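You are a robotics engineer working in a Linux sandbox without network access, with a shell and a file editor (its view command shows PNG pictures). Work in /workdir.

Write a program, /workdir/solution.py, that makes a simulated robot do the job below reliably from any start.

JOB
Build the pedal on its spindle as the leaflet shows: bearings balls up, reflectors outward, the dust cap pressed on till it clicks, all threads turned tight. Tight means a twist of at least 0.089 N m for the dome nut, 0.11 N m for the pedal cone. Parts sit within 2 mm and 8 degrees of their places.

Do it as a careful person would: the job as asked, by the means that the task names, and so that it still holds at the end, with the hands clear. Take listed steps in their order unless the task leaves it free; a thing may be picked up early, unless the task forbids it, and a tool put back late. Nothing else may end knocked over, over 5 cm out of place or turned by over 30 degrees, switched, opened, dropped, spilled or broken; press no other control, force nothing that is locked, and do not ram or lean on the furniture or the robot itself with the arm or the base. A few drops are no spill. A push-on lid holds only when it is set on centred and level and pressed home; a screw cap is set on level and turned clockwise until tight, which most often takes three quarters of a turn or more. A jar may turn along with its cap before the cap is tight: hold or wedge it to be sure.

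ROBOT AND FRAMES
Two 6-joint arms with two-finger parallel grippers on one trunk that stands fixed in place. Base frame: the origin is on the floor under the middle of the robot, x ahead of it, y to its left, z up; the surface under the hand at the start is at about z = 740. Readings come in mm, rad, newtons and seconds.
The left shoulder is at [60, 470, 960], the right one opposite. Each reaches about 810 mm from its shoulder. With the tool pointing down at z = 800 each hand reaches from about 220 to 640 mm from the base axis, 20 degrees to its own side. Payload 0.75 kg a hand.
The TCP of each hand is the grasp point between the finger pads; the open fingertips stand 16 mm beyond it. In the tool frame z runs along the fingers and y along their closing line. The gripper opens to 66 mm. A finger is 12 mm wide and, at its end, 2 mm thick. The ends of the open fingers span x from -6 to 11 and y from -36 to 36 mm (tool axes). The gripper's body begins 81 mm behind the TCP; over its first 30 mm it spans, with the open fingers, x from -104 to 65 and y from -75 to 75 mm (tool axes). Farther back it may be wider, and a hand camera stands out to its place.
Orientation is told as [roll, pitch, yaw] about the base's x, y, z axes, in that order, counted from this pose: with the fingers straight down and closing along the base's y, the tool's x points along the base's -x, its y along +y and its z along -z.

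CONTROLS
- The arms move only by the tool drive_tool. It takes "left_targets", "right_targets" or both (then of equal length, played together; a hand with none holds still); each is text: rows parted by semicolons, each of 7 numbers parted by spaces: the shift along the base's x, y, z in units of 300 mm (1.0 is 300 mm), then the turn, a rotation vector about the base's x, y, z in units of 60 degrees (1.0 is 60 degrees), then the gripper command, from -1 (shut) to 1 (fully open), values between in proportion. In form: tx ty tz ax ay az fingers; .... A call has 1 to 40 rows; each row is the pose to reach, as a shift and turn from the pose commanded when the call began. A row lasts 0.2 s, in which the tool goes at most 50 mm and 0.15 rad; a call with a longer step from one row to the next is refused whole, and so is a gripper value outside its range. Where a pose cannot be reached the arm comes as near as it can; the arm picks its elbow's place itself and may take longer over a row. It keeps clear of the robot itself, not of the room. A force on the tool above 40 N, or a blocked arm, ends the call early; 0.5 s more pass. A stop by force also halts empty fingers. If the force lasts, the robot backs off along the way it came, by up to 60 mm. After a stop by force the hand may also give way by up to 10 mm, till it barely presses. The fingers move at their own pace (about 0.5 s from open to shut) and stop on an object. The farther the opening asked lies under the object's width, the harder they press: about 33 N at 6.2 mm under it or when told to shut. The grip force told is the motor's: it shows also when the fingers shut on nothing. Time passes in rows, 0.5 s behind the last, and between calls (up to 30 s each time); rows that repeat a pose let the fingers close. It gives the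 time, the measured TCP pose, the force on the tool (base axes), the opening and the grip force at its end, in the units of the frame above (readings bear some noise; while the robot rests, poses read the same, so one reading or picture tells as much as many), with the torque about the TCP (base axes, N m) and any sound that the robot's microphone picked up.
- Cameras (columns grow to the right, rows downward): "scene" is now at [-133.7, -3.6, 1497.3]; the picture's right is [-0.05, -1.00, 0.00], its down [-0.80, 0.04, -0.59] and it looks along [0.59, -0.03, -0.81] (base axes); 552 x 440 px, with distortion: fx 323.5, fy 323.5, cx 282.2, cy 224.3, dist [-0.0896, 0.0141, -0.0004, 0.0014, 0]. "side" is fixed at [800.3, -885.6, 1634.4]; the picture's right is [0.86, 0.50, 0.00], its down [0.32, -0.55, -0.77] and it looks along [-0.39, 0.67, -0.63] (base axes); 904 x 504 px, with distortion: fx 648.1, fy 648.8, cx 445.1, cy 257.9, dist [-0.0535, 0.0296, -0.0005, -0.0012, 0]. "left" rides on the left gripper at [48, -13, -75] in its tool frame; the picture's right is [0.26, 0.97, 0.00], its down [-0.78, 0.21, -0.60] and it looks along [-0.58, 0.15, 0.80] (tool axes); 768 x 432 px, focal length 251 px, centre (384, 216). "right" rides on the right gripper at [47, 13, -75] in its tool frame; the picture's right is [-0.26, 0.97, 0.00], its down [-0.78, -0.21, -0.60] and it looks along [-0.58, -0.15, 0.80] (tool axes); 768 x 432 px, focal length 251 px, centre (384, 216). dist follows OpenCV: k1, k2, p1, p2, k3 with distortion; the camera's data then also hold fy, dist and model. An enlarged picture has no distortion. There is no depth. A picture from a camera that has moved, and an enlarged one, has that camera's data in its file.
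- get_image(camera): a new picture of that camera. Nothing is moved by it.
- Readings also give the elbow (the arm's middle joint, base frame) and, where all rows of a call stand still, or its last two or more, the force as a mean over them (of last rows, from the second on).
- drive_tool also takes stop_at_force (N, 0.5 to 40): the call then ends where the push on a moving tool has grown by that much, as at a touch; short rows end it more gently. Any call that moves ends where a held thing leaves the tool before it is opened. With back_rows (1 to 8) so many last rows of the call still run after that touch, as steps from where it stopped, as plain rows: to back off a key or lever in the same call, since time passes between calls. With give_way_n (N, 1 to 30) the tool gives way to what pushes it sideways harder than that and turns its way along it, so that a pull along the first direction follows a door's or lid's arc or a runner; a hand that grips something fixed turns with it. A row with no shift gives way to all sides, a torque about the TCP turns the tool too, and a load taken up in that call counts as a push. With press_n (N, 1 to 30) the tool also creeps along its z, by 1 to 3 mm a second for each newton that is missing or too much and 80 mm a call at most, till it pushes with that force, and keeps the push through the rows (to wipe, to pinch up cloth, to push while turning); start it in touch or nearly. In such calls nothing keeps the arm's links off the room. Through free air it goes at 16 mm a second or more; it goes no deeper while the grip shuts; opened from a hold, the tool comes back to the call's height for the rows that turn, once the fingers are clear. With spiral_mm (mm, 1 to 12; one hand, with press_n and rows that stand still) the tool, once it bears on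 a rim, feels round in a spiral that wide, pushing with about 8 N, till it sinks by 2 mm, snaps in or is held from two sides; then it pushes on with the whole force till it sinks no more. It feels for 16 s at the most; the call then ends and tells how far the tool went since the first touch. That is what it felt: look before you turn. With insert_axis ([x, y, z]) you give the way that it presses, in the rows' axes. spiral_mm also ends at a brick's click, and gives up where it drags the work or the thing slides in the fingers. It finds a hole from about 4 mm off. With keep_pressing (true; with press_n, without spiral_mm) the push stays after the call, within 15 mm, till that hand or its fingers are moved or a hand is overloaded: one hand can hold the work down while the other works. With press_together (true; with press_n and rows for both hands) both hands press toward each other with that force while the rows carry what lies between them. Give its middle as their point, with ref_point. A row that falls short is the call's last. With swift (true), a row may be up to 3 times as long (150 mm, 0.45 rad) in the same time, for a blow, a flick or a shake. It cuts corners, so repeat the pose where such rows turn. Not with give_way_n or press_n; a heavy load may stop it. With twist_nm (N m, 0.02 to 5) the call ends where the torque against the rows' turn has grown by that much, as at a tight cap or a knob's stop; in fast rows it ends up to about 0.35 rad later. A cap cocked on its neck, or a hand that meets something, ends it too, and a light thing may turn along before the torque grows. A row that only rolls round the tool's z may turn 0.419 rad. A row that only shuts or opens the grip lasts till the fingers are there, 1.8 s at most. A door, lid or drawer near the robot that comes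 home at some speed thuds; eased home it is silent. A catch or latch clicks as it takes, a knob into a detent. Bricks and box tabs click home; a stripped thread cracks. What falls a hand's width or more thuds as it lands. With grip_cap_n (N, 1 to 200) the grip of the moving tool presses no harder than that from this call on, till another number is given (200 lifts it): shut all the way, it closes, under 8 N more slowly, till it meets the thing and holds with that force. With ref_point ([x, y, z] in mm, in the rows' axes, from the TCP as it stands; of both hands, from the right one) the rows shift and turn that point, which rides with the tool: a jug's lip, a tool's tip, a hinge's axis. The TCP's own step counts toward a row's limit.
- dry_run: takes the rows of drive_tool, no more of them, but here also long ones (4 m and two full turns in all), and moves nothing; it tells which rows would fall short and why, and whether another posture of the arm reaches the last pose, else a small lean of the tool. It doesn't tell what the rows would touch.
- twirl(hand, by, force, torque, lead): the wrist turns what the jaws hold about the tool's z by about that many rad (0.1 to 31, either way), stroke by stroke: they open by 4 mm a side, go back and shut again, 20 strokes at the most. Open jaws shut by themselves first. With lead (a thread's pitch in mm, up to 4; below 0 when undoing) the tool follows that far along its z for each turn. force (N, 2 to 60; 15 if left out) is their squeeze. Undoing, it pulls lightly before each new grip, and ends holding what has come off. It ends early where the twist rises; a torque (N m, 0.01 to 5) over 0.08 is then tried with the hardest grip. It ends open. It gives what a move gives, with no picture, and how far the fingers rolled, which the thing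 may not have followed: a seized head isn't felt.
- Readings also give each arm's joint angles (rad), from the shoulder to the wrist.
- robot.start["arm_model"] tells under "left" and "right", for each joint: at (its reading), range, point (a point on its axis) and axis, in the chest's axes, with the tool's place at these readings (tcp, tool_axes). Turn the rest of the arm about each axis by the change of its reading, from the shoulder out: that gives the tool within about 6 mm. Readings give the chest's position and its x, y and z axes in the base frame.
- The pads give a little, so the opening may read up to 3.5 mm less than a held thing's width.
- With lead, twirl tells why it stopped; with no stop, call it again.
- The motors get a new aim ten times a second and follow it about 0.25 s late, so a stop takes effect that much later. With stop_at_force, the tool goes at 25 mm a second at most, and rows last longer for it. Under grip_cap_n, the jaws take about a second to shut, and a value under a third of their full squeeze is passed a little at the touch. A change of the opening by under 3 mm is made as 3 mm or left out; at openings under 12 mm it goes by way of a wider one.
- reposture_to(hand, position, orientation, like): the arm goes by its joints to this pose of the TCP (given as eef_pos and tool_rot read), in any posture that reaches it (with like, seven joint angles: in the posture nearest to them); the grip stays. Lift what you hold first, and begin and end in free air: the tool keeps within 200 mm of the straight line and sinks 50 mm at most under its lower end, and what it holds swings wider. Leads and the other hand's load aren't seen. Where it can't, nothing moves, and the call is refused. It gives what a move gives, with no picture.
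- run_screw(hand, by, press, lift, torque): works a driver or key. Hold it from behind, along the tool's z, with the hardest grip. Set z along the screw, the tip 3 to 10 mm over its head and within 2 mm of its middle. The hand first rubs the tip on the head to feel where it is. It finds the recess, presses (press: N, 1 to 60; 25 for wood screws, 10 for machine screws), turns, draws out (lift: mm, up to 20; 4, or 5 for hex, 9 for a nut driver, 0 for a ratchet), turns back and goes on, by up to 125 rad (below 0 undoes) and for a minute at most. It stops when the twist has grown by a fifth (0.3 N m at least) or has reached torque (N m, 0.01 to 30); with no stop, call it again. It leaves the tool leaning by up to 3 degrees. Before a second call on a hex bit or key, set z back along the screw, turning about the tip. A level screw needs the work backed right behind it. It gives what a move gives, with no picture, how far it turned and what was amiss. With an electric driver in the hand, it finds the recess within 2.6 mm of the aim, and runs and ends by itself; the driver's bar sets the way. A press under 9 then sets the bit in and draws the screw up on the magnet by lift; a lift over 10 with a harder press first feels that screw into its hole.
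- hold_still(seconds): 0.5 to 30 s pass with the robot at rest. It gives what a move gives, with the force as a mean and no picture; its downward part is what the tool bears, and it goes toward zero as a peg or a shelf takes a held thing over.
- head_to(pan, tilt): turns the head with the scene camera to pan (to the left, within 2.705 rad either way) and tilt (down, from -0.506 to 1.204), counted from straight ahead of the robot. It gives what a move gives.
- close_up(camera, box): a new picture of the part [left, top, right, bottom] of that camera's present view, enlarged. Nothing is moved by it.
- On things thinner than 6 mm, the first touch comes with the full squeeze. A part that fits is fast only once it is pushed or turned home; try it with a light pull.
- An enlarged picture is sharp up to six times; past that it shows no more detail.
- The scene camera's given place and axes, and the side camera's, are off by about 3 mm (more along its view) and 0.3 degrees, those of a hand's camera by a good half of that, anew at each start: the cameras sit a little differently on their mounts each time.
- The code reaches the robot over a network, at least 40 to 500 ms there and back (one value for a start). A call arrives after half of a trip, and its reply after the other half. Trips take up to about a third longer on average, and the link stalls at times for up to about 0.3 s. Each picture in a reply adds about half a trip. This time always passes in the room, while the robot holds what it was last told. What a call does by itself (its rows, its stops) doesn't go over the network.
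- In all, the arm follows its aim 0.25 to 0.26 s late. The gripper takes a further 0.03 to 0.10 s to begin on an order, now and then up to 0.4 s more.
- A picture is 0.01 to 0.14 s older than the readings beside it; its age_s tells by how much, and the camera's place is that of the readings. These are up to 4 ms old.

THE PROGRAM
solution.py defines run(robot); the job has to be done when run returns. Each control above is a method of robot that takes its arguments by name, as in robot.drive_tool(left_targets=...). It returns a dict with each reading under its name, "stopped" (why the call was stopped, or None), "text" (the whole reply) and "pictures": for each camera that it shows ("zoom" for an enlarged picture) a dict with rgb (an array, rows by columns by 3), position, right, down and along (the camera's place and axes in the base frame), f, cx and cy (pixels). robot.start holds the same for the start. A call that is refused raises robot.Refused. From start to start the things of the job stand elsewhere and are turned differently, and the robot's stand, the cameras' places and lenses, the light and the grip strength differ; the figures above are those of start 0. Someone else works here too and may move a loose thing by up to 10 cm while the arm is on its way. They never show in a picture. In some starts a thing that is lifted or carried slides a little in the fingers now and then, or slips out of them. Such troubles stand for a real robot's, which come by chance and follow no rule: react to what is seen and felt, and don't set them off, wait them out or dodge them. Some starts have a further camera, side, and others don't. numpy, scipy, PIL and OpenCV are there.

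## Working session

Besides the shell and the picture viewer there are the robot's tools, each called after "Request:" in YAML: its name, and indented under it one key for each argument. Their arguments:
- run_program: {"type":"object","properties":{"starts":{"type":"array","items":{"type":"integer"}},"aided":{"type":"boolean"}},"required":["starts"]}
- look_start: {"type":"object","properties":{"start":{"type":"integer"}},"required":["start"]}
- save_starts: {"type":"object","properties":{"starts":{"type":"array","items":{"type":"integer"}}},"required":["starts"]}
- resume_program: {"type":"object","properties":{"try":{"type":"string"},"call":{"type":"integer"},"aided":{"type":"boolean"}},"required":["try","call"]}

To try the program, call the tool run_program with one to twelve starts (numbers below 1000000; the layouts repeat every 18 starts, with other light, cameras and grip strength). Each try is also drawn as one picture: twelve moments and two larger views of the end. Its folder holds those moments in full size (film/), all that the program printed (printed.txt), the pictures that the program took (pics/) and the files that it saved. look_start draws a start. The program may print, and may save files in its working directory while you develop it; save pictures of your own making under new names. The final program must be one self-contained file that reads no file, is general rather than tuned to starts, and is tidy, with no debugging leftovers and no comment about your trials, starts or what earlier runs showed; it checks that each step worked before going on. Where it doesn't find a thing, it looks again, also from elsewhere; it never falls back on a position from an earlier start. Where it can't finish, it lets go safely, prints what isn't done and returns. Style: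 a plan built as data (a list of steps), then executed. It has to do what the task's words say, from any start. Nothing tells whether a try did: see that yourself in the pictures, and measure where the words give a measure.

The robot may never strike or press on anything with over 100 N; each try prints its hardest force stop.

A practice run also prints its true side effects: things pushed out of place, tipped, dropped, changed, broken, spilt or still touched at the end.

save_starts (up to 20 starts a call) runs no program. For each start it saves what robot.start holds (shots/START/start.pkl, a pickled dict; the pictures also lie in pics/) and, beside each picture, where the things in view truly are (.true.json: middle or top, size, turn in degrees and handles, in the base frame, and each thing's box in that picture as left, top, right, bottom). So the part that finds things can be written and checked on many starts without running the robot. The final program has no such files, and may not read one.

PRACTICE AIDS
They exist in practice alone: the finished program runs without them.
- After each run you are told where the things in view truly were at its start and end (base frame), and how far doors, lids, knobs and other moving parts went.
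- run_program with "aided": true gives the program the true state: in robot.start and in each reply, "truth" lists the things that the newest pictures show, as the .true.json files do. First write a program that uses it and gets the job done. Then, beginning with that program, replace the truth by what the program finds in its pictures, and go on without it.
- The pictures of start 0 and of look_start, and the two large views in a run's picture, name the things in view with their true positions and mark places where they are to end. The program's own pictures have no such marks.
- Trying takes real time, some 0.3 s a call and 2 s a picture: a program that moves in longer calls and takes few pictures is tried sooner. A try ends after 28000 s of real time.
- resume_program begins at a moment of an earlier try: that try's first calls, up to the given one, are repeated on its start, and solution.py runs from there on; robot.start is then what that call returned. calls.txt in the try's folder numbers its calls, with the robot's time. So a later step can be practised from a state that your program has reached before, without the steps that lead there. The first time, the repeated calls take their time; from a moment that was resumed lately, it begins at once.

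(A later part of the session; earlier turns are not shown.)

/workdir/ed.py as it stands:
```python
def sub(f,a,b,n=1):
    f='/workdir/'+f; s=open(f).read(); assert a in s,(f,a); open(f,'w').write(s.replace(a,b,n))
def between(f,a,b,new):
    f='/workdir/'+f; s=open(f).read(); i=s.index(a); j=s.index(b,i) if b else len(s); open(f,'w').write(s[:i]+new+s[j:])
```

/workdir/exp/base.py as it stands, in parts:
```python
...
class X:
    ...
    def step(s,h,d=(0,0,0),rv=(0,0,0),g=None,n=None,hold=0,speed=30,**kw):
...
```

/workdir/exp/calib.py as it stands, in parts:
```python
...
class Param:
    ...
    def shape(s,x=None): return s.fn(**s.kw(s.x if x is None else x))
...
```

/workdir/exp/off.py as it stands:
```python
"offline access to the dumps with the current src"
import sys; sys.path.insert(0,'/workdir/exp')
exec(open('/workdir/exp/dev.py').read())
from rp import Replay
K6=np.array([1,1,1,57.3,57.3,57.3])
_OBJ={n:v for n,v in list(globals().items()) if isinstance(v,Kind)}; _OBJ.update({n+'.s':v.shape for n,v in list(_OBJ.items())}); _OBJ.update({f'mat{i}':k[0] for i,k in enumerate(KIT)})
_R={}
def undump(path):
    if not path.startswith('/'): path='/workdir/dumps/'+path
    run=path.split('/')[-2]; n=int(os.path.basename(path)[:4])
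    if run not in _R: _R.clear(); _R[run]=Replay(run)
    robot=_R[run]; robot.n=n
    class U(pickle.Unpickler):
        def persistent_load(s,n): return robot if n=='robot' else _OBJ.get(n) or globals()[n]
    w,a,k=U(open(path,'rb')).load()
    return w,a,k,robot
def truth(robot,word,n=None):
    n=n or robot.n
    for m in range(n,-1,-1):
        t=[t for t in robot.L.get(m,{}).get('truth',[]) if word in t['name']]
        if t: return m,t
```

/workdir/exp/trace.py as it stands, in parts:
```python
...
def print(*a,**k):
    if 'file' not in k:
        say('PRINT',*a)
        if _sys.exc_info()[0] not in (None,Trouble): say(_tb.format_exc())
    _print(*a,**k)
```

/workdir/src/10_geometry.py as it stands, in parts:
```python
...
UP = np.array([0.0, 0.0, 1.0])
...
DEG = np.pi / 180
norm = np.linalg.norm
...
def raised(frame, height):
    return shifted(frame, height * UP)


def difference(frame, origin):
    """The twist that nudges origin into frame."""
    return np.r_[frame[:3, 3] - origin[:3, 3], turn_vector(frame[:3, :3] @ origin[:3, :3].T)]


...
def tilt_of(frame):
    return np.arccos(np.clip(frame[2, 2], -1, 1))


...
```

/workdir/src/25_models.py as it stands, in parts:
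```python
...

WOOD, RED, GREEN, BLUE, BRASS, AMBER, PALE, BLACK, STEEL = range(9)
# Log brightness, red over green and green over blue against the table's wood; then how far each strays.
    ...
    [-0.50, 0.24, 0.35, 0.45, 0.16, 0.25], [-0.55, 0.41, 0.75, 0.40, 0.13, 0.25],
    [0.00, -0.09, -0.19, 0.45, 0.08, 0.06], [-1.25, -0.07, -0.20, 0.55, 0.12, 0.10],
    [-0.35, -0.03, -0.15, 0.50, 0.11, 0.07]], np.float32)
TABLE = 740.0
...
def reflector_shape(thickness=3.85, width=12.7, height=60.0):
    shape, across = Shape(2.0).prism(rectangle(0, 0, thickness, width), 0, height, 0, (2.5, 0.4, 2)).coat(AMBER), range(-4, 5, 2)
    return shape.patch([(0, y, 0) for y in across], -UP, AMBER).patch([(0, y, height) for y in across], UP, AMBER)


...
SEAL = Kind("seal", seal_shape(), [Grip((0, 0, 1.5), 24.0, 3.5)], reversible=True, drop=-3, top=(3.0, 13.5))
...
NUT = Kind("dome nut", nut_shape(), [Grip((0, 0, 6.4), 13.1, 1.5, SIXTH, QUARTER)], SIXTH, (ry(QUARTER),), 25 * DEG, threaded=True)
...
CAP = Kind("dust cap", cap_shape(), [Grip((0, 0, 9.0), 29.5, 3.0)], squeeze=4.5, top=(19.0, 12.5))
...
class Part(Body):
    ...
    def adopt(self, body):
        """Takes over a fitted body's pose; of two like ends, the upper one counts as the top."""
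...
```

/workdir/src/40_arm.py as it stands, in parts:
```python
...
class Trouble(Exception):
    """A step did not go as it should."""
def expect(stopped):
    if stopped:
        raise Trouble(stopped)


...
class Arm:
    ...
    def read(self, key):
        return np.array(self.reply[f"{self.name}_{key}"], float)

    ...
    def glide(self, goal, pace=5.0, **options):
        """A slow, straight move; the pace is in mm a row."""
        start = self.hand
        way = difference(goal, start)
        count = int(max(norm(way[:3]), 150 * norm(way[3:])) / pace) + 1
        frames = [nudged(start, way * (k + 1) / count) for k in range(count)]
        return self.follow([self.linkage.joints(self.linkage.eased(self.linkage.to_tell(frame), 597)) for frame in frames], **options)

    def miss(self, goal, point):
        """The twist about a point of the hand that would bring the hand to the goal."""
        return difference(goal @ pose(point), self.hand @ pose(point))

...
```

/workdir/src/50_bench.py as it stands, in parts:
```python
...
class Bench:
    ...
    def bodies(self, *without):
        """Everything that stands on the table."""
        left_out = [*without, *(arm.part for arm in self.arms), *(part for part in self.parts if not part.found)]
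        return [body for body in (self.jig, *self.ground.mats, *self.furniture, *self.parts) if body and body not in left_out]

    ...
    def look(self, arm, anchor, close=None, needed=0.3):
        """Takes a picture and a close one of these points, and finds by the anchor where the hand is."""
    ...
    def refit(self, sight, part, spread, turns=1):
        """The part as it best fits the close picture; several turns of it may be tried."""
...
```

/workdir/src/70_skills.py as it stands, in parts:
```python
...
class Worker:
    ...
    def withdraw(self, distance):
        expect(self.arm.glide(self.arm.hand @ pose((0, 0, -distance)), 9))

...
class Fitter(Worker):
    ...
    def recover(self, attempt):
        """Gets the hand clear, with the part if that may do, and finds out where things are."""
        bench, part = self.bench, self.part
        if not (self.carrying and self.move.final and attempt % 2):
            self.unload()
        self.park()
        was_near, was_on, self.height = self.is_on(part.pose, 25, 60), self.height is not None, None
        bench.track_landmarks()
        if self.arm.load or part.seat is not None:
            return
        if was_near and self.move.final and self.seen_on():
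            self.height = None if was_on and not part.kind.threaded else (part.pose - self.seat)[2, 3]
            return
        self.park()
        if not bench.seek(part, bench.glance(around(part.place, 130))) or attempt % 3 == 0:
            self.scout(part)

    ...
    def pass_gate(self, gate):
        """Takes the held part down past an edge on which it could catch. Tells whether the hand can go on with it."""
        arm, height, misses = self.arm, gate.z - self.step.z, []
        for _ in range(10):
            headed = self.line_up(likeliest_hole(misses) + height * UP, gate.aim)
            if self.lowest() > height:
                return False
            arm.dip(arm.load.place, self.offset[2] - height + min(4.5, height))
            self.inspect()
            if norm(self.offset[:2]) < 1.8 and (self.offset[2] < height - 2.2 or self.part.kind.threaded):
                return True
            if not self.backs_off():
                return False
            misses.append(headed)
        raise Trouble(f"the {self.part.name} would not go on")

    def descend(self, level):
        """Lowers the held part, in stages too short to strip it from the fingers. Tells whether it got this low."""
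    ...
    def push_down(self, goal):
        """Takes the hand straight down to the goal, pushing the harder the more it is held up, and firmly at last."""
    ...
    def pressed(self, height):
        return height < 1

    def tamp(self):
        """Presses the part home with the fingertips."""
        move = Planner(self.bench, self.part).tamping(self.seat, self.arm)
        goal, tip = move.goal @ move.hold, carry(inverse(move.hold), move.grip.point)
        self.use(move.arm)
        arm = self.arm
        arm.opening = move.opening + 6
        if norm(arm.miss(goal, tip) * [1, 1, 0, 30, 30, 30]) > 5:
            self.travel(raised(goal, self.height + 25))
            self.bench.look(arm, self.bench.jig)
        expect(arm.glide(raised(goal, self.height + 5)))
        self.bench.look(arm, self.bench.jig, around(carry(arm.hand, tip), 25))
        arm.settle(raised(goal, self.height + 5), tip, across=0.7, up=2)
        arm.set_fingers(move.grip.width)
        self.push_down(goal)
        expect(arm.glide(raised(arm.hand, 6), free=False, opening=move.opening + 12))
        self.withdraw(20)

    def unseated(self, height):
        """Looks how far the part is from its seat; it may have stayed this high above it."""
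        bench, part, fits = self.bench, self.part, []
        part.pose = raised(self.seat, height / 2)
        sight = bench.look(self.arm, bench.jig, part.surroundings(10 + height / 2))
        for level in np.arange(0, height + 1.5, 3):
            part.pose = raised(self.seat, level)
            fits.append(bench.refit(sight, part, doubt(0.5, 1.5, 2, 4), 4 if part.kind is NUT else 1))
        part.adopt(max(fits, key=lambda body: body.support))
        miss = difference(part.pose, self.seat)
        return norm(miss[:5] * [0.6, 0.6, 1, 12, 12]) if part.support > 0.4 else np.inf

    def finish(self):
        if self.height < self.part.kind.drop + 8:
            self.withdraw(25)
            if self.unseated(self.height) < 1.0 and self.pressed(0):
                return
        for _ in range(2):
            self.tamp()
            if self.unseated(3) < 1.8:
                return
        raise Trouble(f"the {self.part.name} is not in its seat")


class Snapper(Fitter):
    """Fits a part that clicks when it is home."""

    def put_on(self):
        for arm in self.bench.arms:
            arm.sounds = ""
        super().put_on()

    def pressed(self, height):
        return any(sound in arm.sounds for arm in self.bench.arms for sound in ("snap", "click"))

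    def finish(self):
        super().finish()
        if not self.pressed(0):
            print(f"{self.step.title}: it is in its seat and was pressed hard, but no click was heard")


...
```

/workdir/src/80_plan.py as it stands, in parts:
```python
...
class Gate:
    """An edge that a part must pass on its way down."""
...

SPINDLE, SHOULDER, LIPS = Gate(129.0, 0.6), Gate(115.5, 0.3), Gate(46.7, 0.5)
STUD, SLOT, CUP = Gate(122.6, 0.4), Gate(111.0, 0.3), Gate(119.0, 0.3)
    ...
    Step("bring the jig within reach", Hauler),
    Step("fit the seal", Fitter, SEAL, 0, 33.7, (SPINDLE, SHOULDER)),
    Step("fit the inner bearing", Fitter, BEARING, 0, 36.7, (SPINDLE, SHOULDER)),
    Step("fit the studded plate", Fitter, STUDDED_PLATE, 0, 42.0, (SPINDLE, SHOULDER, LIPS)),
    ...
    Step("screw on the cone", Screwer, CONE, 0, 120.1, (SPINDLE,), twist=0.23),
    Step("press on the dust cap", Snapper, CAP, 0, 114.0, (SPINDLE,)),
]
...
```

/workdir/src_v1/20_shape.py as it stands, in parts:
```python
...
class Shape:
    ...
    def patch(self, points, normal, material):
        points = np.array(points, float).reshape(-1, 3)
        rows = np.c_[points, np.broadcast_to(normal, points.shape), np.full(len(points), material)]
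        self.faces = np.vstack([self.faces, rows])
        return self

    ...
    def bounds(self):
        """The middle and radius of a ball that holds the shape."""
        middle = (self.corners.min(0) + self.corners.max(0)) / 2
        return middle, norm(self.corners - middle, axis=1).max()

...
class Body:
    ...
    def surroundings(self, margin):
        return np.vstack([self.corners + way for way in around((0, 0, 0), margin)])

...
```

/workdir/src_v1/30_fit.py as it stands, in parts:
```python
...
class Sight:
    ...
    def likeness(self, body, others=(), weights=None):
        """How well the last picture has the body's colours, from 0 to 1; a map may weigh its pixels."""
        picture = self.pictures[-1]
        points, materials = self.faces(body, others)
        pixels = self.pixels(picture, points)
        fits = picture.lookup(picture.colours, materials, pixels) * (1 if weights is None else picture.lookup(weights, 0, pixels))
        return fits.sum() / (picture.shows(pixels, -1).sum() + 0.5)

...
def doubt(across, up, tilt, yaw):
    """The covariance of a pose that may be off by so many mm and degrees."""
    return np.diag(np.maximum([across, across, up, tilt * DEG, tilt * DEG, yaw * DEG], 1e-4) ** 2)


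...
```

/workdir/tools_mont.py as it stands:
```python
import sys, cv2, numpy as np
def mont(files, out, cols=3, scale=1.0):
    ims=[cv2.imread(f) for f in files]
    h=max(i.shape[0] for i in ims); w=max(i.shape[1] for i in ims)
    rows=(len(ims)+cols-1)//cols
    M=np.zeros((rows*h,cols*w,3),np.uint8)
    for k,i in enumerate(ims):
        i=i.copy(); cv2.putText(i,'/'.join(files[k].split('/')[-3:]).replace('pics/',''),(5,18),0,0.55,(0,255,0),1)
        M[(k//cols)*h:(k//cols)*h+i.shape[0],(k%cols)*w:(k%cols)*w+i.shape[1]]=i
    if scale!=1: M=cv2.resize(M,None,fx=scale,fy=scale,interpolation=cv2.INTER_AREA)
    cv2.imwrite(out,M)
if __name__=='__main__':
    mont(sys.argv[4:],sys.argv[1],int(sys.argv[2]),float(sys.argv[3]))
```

```bash
cd /workdir && for s in 1 3 2 7; do echo start $s; awk '/===== 2 /,/===== 3 /' runs/039_start$s/say.txt | grep -E "PLAN|>>|push|SEATED|fingers" | awk '/PLAN/{print} />>/{n++} n>=4' | cut -c1-125 | sed 's/gates.*TRUE//' | head -24; done; python3 tools_mont.py v/m.png 2 0.8 runs/039_start13/ov/0115_h.jpg runs/039_start13/ov/0119_h.jpg runs/039_start1/ov/0130_h.jpg runs/039_start13/ov/0130_r.jpg
```

```text
start 1
[87] PLAN seal: right w24.0 pitch30 pick lean30 az94 put lean30 az110 at [361 -10 774] final=True cost 4.6 cpu 0.7
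[122]   >> off seat [0.5 0.1 85.1 -0.4 -0.3 -0.2]  [0 1 120] tilt 1 yaw -32
[126]   >> off seat [-0.3 -0.3 79.4 -0.9 -0.0 -0.2]  [0 1 114] tilt 1 yaw -32
[127]   glide [-0.2 -0.3 -8.7 -0.3 -0.1 0.2] F [-2 -8 18] 22.9 push 2 z 109.3
[130]   >> off seat [-0.2 -1.1 78.1 -21.5 -7.9 -1.2]  [-1 0 113] tilt 23 yaw -33
[131]   glide [-0.8 -0.2 0.2 0.2 0.1 0.1] F [1 1 7] 22.9 push 2 z 100.9
[132]   glide [-1.1 -0.4 -2.1 -0.3 -0.1 0.4] F [1 -2 10] 22.9 push 2 z 92.0
[133]   glide [-1.6 -1.0 -9.9 -0.8 0.5 -0.1] F [-14 -22 20] 22.9 push 2 z 91.0
[136]   >> off seat [-0.1 -0.5 56.0 -11.8 -3.7 0.3]  [0 0 91] tilt 12 yaw -29
[137]   fingers 32.0 -> 31.7 0.1N [0.5 0.5 0.7 0.1 0.0 -0.0]
[144]   fingers 13.5 -> 13.7 0.0N [-0.0 0.0 0.0 -0.1 -0.0 -0.0]
[145]   glide [0.1 -0.3 -2.9 -0.2 0.3 0.1] F [2 5 9] 13.7 push 0 z 91.2
[146]   glide [0.8 0.8 1.3 -0.0 -0.2 -0.0] F [-9 -12 5] 13.9 push 2 z 80.9
[147]   glide [0.6 0.4 -2.4 -0.2 0.1 -0.1] F [0 -2 7] 13.9 push 0 z 74.3
[148]   glide [-0.2 -1.2 -2.8 -0.3 0.1 -0.1] F [-6 -9 8] 13.9 push 2 z 68.1
[149]   glide [-0.1 -0.2 0.4 -0.1 0.1 0.2] F [-3 -4 8] 13.9 push 3 z 58.7
[150]   glide [-0.4 -0.5 0.5 0.1 0.0 -0.1] F [3 4 8] 13.9 push 3 z 49.2
[151]   glide [-0.1 -0.8 -0.6 0.1 -0.1 0.1] F [3 4 8] 13.9 push 2 z 40.8
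[152]   glide [-0.1 -0.7 -2.9 -0.0 -0.0 -0.2] F [6 8 12] 13.9 push 2 z 39.1
[153]   glide [-0.5 -0.5 -2.5 -0.1 0.2 0.1] F [9 13 15] 13.9 push 6 z 38.7
[154]   glide [-0.5 -0.4 -2.0 -0.3 0.1 0.1] F [9 14 18] 13.9 push 9 z 38.2
[155]   glide [-0.4 0.0 -1.8 -0.2 0.1 0.1] F [-6 -12 15] 13.9 push 12 z 38.0
[156]   glide [-0.7 1.0 -1.3 0.1 0.1 0.1] F [9 8 26] 13.9 push 21 z 37.5
[156]   NOTE pushed [-0.7 1.0 -0.3 0.1 0.1 0.1] [9 8 26]
start 3
[55] PLAN seal: right w24.0 pitch30 pick lean30 az-8 put lean30 az14 at [344 -5 774] final=True cost 4.5 cpu 0.5
[84]   >> off seat [-0.1 0.7 90.9 -0.4 -1.2 -0.2]  [0 0 126] tilt 1 yaw 122
[88]   >> off seat [0.4 0.7 86.0 0.4 -0.3 0.3]  [0 0 121] tilt 0 yaw 123
[92]   >> off seat [0.3 0.3 79.1 -0.1 -0.3 -0.0]  [0 0 114] tilt 0 yaw 122
[93]   glide [-0.6 -0.7 -10.6 -0.1 0.7 -0.1] F [-7 -3 22] 22.1 push 2 z 111.1
[96]   >> off seat [0.3 -0.1 80.1 -1.2 2.2 0.0]  [0 0 115] tilt 4 yaw 123
[97]   glide [-0.9 -1.2 -10.1 -0.3 0.7 -0.4] F [-5 -2 20] 22.1 push 2 z 111.7
[100]   >> off seat [0.4 0.2 80.3 -1.7 2.4 0.3]  [0 0 116] tilt 3 yaw 124
[101]   fingers 32.0 -> 31.9 0.0N [-0.6 0.0 -0.9 0.1 0.1 0.1]
[108]   fingers 13.5 -> 14.0 0.0N [0.0 0.3 1.7 0.2 -0.2 0.1]
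[109]   glide [0.0 -0.0 -2.9 -0.1 -0.0 -0.1] F [1 2 9] 14.0 push 0 z 117.4
[110]   glide [0.1 0.2 -8.2 -0.6 0.2 -0.1] F [-6 -8 13] 14.0 push 2 z 116.6
[111]   glide [0.1 0.1 -9.0 -0.5 0.3 -0.1] F [-4 -7 18] 14.0 push 7 z 116.6
[112]   glide [0.1 0.1 -8.9 -0.5 0.3 0.1] F [-2 -4 22] 14.0 push 12 z 116.5
[113]   glide [1.2 1.7 15.2 0.8 -0.8 -0.2] F [-3 -3 7] 14.3 push 17 z 92.4
[114]   glide [2.7 2.9 9.8 1.2 -0.9 -0.3] F [5 8 9] 14.3 push 12 z 73.6
[115]   glide [2.2 2.4 5.3 0.8 -0.5 -0.0] F [-0 2 9] 14.3 push 7 z 59.3
[116]   glide [0.8 0.9 -0.3 0.5 -0.3 -0.0] F [-0 2 10] 14.0 push 3 z 50.5
[117]   glide [0.8 0.9 -0.2 0.2 -0.1 -0.1] F [2 4 8] 14.0 push 2 z 41.7
[118]   glide [-0.6 -1.5 -3.1 -0.5 0.2 0.2] F [-6 -9 8] 14.3 push 2 z 39.3
[119]   glide [0.3 -0.5 -2.1 -0.0 0.2 -0.1] F [6 8 14] 14.0 push 6 z 38.3
[120]   glide [0.7 -0.7 -2.0 -0.2 -0.1 -0.3] F [-6 -10 15] 14.0 push 9 z 38.2
[121]   glide [0.7 -0.8 -1.9 -0.2 -0.1 -0.3] F [-4 -5 23] 14.0 push 18 z 38.1
[121]   NOTE pushed [0.7 -0.8 -0.9 -0.2 -0.1 -0.3] [-4 -5 23]
start 2
[85] PLAN seal: right w24.0 pitch30 pick lean30 az-11 put lean30 az68 at [316 -6 774] final=True cost 4.5 cpu 0.7
[116]   >> off seat [0.3 0.7 85.3 0.6 -0.5 -0.1]  [0 1 121] tilt 1 yaw -88
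[119]   >> off seat [-0.3 -0.2 78.5 -0.2 0.1 0.0]  [0 0 114] tilt 0 yaw -88
[120]   glide [-0.2 0.1 0.8 0.1 -0.1 -0.1] F [1 2 8] 23.0 push 2 z 98.6
[121]   glide [-0.0 -0.2 0.9 0.1 -0.0 0.2] F [3 2 8] 23.0 push 2 z 86.7
[122]   glide [-0.1 0.2 0.6 -0.0 -0.0 -0.0] F [1 3 8] 23.0 push 2 z 75.1
[123]   glide [-0.4 0.3 0.6 -0.1 0.0 0.2] F [3 4 8] 23.0 push 2 z 63.6
[124]   glide [-0.2 0.6 1.5 0.2 -0.1 0.2] F [-4 -6 8] 23.0 push 2 z 51.1
[125]   glide [-0.4 0.4 1.0 -0.1 0.1 0.1] F [2 3 8] 23.0 push 2 z 39.1
[126]   glide [-0.5 -0.3 -1.3 -0.1 0.3 0.2] F [-7 -12 12] 23.0 push 2 z 32.5
[127]   fingers 32.0 -> 32.0 0.0N [-0.5 0.5 0.2 0.1 -0.0 0.2]
[130]   SEATED 1.2 from 1 seal 0.78 [-0.5 0.6 1.1 -0.1 -0.3 -0.0] TRUE [0 1 36] tilt 0 yaw -88
[143]   fingers 13.5 -> 13.9 0.1N [0.1 0.2 0.3 -0.0 -0.0 -0.0]
[144]   glide [-0.9 -0.8 -3.0 0.1 0.1 -0.0] F [0 0 9] 13.9 push 0 z 39.2
[145]   glide [-1.2 -1.4 -3.0 -0.3 0.3 -0.0] F [4 8 16] 13.9 push 4 z 39.2
[146]   glide [-1.1 -1.1 -2.7 -0.4 0.2 -0.0] F [-1 0 18] 13.9 push 8 z 38.8
[147]   glide [-0.5 1.2 -1.0 0.2 0.0 -0.0] F [-3 -7 16] 13.9 push 11 z 37.2
[148]   glide [-0.5 1.2 -1.0 0.2 0.0 -0.0] F [0 -1 23] 13.8 push 19 z 37.2
[148]   NOTE pushed [-0.5 1.2 -0.0 0.2 0.0 -0.0] [0 -1 23]
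[152]   SEATED 1.0 from 3 seal 0.85 [-0.3 0.1 1.0 0.3 0.0 -0.0] TRUE [0 0 36] tilt 0 yaw -88
start 7
[68] PLAN seal: right w24.0 pitch30 pick lean30 az-12 put lean30 az88 at [296 1 774] final=True cost 4.5 cpu 0.6
[104]   >> off seat [0.5 0.3 85.5 0.0 0.2 0.1]  [0 1 121] tilt 0 yaw 122
[107]   >> off seat [-0.3 -0.6 77.6 -0.6 0.6 -0.0]  [0 0 113] tilt 1 yaw 121
[108]   glide [0.2 0.1 0.9 0.2 -0.3 -0.1] F [2 4 8] 22.0 push 2 z 98.1
[109]   glide [0.3 0.0 2.2 0.2 -0.4 -0.3] F [4 3 8] 22.0 push 2 z 84.9
[110]   glide [0.3 0.1 2.2 0.1 -0.3 0.2] F [3 2 8] 22.0 push 2 z 71.7
[111]   glide [0.6 -0.1 0.7 -0.0 -0.3 0.1] F [3 3 6] 22.0 push 2 z 60.1
[112]   glide [0.6 -0.1 1.7 0.0 -0.2 0.1] F [2 2 6] 22.0 push 2 z 47.4
[113]   glide [0.0 0.1 1.0 -0.2 -0.3 -0.1] F [2 2 8] 22.0 push 2 z 35.4
[114]   glide [0.0 -0.1 -0.8 0.0 -0.1 0.0] F [3 -2 12] 22.0 push 2 z 32.4
[115]   fingers 32.0 -> 32.0 0.1N [-0.8 0.4 0.3 0.1 0.1 0.1]
[118]   SEATED 0.6 from 0 seal 0.77 [0.0 -0.1 0.6 0.3 0.0 0.0] TRUE [0 1 36] tilt 0 yaw 122
```

View /workdir/v/m.png

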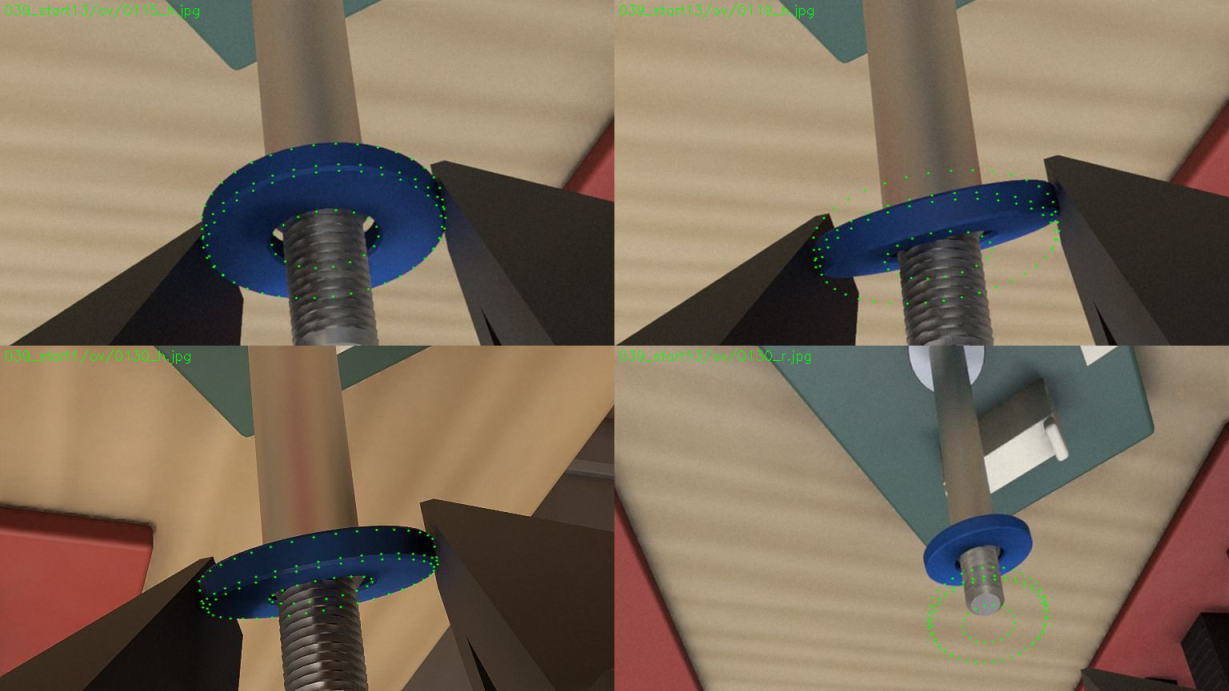

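```bash
cd /workdir && python3 - <<'EOF'
from ed import *
f='src/25_models.py'
sub(f,"AMBER, PALE, BLACK, STEEL = range(9)","AMBER, GLOSS, PALE, BLACK, STEEL = range(10)")
sub(f,"""    [0.00, -0.09, -0.19, 0.45, 0.08, 0.06], [-1.25, -0.07, -0.20, 0.55, 0.12, 0.10],
    [-0.35, -0.03, -0.15, 0.50, 0.11, 0.07]], np.float32)""","""    [-0.10, 0.30, 0.50, 0.45, 0.19, 0.60], [0.00, -0.09, -0.19, 0.45, 0.08, 0.06],
    [-1.25, -0.07, -0.20, 0.55, 0.12, 0.10], [-0.35, -0.03, -0.15, 0.50, 0.11, 0.07]], np.float32)""")
sub(f,"-UP, AMBER).patch([(0, y, height) for y in across], UP, AMBER)","-UP, GLOSS).patch([(0, y, height) for y in across], UP, GLOSS)")
f='src/80_plan.py'
sub(f,"Gate(115.5, 0.3)","Gate(114.0, 0.3)")
sub(f,"SEAL, 0, 33.7","SEAL, 0, 34.3")
sub(f,"BEARING, 0, 36.7","BEARING, 0, 36.9")
sub(f,"CAP, 0, 114.0","CAP, 0, 114.8")
f='src/70_skills.py'
between(f,"    def unseated(self","class Snapper",'''    def unseated(self, height):
        """Looks how far the part is from its seat; it may have stayed this high above it, and askew."""
        bench, part, fits = self.bench, self.part, []
        part.pose, askew = raised(self.seat, height / 2), np.clip(30 / part.shape.bounds[0][2], 2, 14)
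        sight = bench.look(self.arm, bench.jig, part.surroundings(10 + height / 2))
        for level in np.arange(0, height + 1.5, 3):
            part.pose = raised(self.seat, level)
            body = bench.refit(sight, part, doubt(0.5, 1.5, askew if level else 2, 4), 4 if part.kind is NUT else 1)
            if body.support > 0.5 and sight.likeness(body, bench.bodies(part)) > 0.25:
                fits.append((body.support + 0.07 * (not level), body))
        part.pose = self.seat
        if not fits:
            return np.inf
        part.adopt(max(fits, key=lambda entry: entry[0])[1])
        return norm(difference(part.pose, self.seat)[:5] * [0.6, 0.6, 1, 12, 12])

    def finish(self):
        if self.height < self.part.kind.drop + 8:
            self.withdraw(25)
            if self.unseated(self.height) < 1.3 and self.pressed(0):
                return
        for _ in range(3):
            felt, seen = self.tamp(), self.unseated(3)
            if (2 * felt + seen) / 3 < 1.5:
                return
            if seen == np.inf:
                break
            self.height = felt
        raise Trouble(f"the {self.part.name} is not in its seat")


''')
sub(f,'''        """Presses the part home with the fingertips."""''','''        """Presses the part home with the fingertips, and tells how far short of that they stayed."""''')
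sub(f,'''        self.push_down(goal)
        expect(arm.glide(raised(arm.hand, 6), free=False, opening=move.opening + 12))
        self.withdraw(20)
''','''        self.push_down(goal)
        short = max(0, -arm.miss(goal, tip)[2])
        expect(arm.glide(raised(arm.hand, 6), free=False, opening=move.opening + 12))
        self.withdraw(20)
        return short
''')
sub(f,"else (part.pose - self.seat)[2, 3]","else max(0, (part.pose - self.seat)[2, 3])")
sub(f,'''        arm, height, misses = self.arm, gate.z - self.step.z, []
        for _ in range(10):''','''        arm, height, misses = self.arm, gate.z - self.step.z, []
        centres_itself = gate is not self.step.gates[0] and not self.part.kind.period
        for _ in range(5 if centres_itself else 10):''')
sub(f,'''            misses.append(headed)
        raise Trouble''','''            misses.append(headed)
        if centres_itself:
            return False
        raise Trouble''')
EOF
cat > exp/h4.py <<'EOF'
exec(open('/workdir/exp/off.py').read())
cv2.setNumThreads(1)
import collections
out=collections.defaultdict(list)
for s in sys.argv[1:]:
    for f in sorted(glob.glob(f'/workdir/dumps/039_start{s}/*unseated.pkl')):
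        w,a,k,r=undump(f); N=r.n
        w.seat=raised(w.seat,{SEAL:0.6,CAP:0.8}.get(w.part.kind,0))
        try: v=w.unseated(max(0,a[0]))
        except KeyError: continue
        if v>1.2: out[w.part.name].append(f'{s}/{N}:{v:.1f}'+(f'(z{(w.part.pose-w.seat)[2,3]:.1f} t{tilt_of(w.part.pose)/DEG:.0f})' if v<999 else ''))
for k,v in out.items(): print(k,*v)
EOF
export OPENBLAS_NUM_THREADS=1; (python3 exp/h4.py 1 2 3 4 > /tmp/a.txt 2>&1 &  python3 exp/h4.py 5 7 11 13 > /tmp/b.txt 2>&1; wait);  cat /tmp/a.txt /tmp/b.txt | tail -30
```

```text
reflector 1/555:2.1(z-2.0 t0) 1/639:inf 1/653:inf 1/684:inf 1/696:inf 1/699:inf 3/560:1.3(z-1.2 t0) 4/694:1.6(z-1.6 t0) 4/708:1.7(z-1.6 t0)
washer 4/805:1.4(z-1.3 t1)
bearing 7/201:1.7(z1.7 t1) 7/224:1.4(z-1.2 t1) 7/1305:1.2(z1.2 t1)
reflector 7/533:1.8(z-1.7 t0) 7/544:1.7(z-1.6 t0) 7/556:1.8(z-1.7 t0) 7/568:1.8(z-1.6 t0) 7/571:1.9(z-1.7 t1) 11/488:1.5(z1.5 t1) 11/500:1.5(z1.5 t1)
seal 13/128:77.4(z77.3 t24) 13/131:inf 13/141:77.7(z77.6 t24)
```

```bash
cd /workdir && cat exp/e13.py; grep -vE "look|refit|settle|inhand" runs/040_start1/say.txt | awk '/roll/{printf "%s/%s ", $5, $7; next} {print ""; print substr($0,1,110)}' | grep -v '^$' | tail -32 | cut -c1-900
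```

```text
def run(robot):
    robot=Rec(robot); b,tag=restore(robot,'039_start1/snap_960.pkl')
    try:
        step=PLAN[13]; w=Screwer(b,step); w.part=part=[p for p in b.fitted if p.kind is NUT][0]; w.site,part.seat=part.seat,None
        w.seat=b.jig.pose@w.site; arm=b.arms[1]
        w.move=replace(min((m for m in holds(NUT) if abs(m.pitch)<0.01),key=lambda m:abs(arm.linkage.joints(w.seat@m.hold)[5]+1)),arm=arm,final=True)
        w.use(arm); arm.opening=w.loose; w.travel(raised(w.seat,25)@w.move.hold); w.unseated(0)
        global STROKE_END
        STROKE_END=1.0
        def truth(tag):
            robot.close_up(camera='right',box=[200,100,560,302]); j=[t for t in Rec.truth if 'spindle' in t['name']]
            say('TRUTH',tag,[(t['name'].split()[-1],t['centre'][2],t['yaw']-(j[0]['yaw'] if j else 0)) for t in Rec.truth if norm(np.array(t['centre'])-part.place)<16])
        def prof(step,n,limit):
            out=[]; q=arm.q[5]
            for _ in range(n):
                Arm.drive(arm,[arm.command@pose((0,0,step/WHOLE),rz(step))],turn=0.4); out.append(arm.twist)
                if abs(np.mean(out[-2:]))>limit and len(out)>1: break
            say(f'PROF {step} turned {np.degrees(arm.q[5]-q):.1f} gap {arm.gap} Fz {arm.read("wrist_force")[2]:.0f}:',' '.join(f'{100*t:.0f}' for t in out))
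        w.regrip(); arm.set_fingers(0,bearing=8); truth('start')
        prof(0.008,20,0.25); truth('again')
        prof(-0.008,16,0.4); prof(-0.03,14,0.4); truth('undone')
        w.regrip(); arm.set_fingers(0,bearing=8)
        prof(0.02,30,0.10); truth('gentle'); prof(-0.008,14,0.4); truth('undone')
        arm.set_fingers(0,bearing=-10)
        prof(0.015,20,0.3); truth('pulling')
        arm.set_fingers(0,bearing=20)
        prof(0.015,15,0.3); truth('bearing')
        for k in range(4):
            w.regrip(); arm.set_fingers(0,bearing=4); prof(0.02,20,0.33); truth('on')
        prof(-0.008,20,0.4); prof(-0.03,30,0.4); truth('undone'); prof(-0.06,15,0.4); truth('undone')
        prof(0.05,35,0.2); truth('on')
        w.release(w.loose); w.withdraw(25)
    except Exception: say(_tb.format_exc())
[1109]   fingers 9.1 -> 12.6 16.3N [0.5 0.7 0.0 0.1 -0.2 0.0]
[1110]   fingers 0.0 -> 12.2 30.9N [0.0 0.0 0.0 0.0 0.0 0.0]
[1119] PROF 0.02 turned 8.8 gap 12.4 Fz 1: 13 23 25 25 25 32 29 34 34
[1120] TRUTH on [('washer', 855.0, -32.0), ('nut', 863.0, 133.0)]
[1121]   fingers 20.6 -> 20.4 0.0N [-0.2 -0.1 0.9 -0.1 0.1 -0.4]
-0.911/-0.03 
[1130]   fingers 9.1 -> 12.4 15.1N [0.3 0.3 0.7 0.1 -0.0 -0.0]
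[1131]   fingers 0.0 -> 12.0 30.8N [0.1 0.0 -0.1 -0.0 0.0 0.0]
[1139] PROF 0.02 turned 7.8 gap 12.4 Fz -0: 18 24 20 32 30 32 34 39
[1140] TRUTH on [('washer', 855.0, -33.0), ('nut', 862.0, 130.0)]
[1141]   fingers 20.6 -> 20.4 0.0N [-0.2 -0.2 0.5 -0.1 0.0 -0.2]
-0.833/-0.03 
[1147]   fingers 9.1 -> 12.4 15.4N [0.3 0.5 0.1 0.1 -0.1 0.1]
[1148]   fingers 0.0 -> 12.2 30.5N [0.0 -0.1 0.0 -0.0 0.0 0.0]
[1155] PROF 0.02 turned 6.8 gap 12.4 Fz 0: 13 13 24 25 30 33 35
[1156] TRUTH on [('washer', 855.0, -33.0), ('nut', 862.0, 128.0)]
[1157]   fingers 20.6 -> 20.4 0.1N [-0.3 -0.5 0.9 -0.1 0.1 -0.2]
-0.799/0.00 
[1168]   fingers 9.1 -> 12.4 15.3N [-0.0 0.1 -0.2 0.1 0.0 -0.1]
[1169]   fingers 0.0 -> 12.0 30.9N [0.1 0.0 -0.2 -0.0 0.0 0.0]
[1175] PROF 0.02 turned 5.6 gap 12.4 Fz 3: 11 22 28 29 33 36
[1176] TRUTH on [('washer', 855.0, -34.0), ('nut', 862.0, 127.0)]
[1196] PROF -0.008 turned -7.3 gap 12.2 Fz 1: 20 9 6 7 4 -4 -5 -3 -8 -4 -5 -5 -6 -7 -5 -8 -14 -8 -9 -12
[1216]   ! drive_tool stopped in row 1 (right hand): the held thing left the tool; the commanded pose is now t
[1226] PROF -0.03 turned -50.2 gap 0.0 Fz 1: -22 -23 -31 -26 -33 -34 -29 -19 -28 -25 -26 -28 -22 -24 -21 -22 -
[1227] TRUTH undone [('washer', 855.0, -31.0), ('nut', 863.0, 135.0)]
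[1242] PROF -0.06 turned -50.9 gap 0.0 Fz -1: -5 -4 -6 -5 -5 -5 -3 -3 -3 -4 -6 -4 -4 -4 -1
[1243] TRUTH undone [('washer', 855.0, -31.0), ('nut', 863.0, 135.0)]
[1278] PROF 0.05 turned 98.5 gap 0.0 Fz 1: 6 -1 -1 4 3 4 3 1 -0 4 4 6 2 4 -1 4 2 2 -0 6 6 -2 8 5 2 6 5 3 2 5 -
[1279] TRUTH on [('washer', 855.0, -29.0), ('nut', 863.0, 137.0)]
[1280]   fingers 20.6 -> 21.0 0.0N [1.2 -0.9 -0.1 0.2 0.2 -0.3]
[1281]   glide [1.7 0.6 4.0 0.3 -0.4 -0.1] F [-2 -2 -8] 21.0
```

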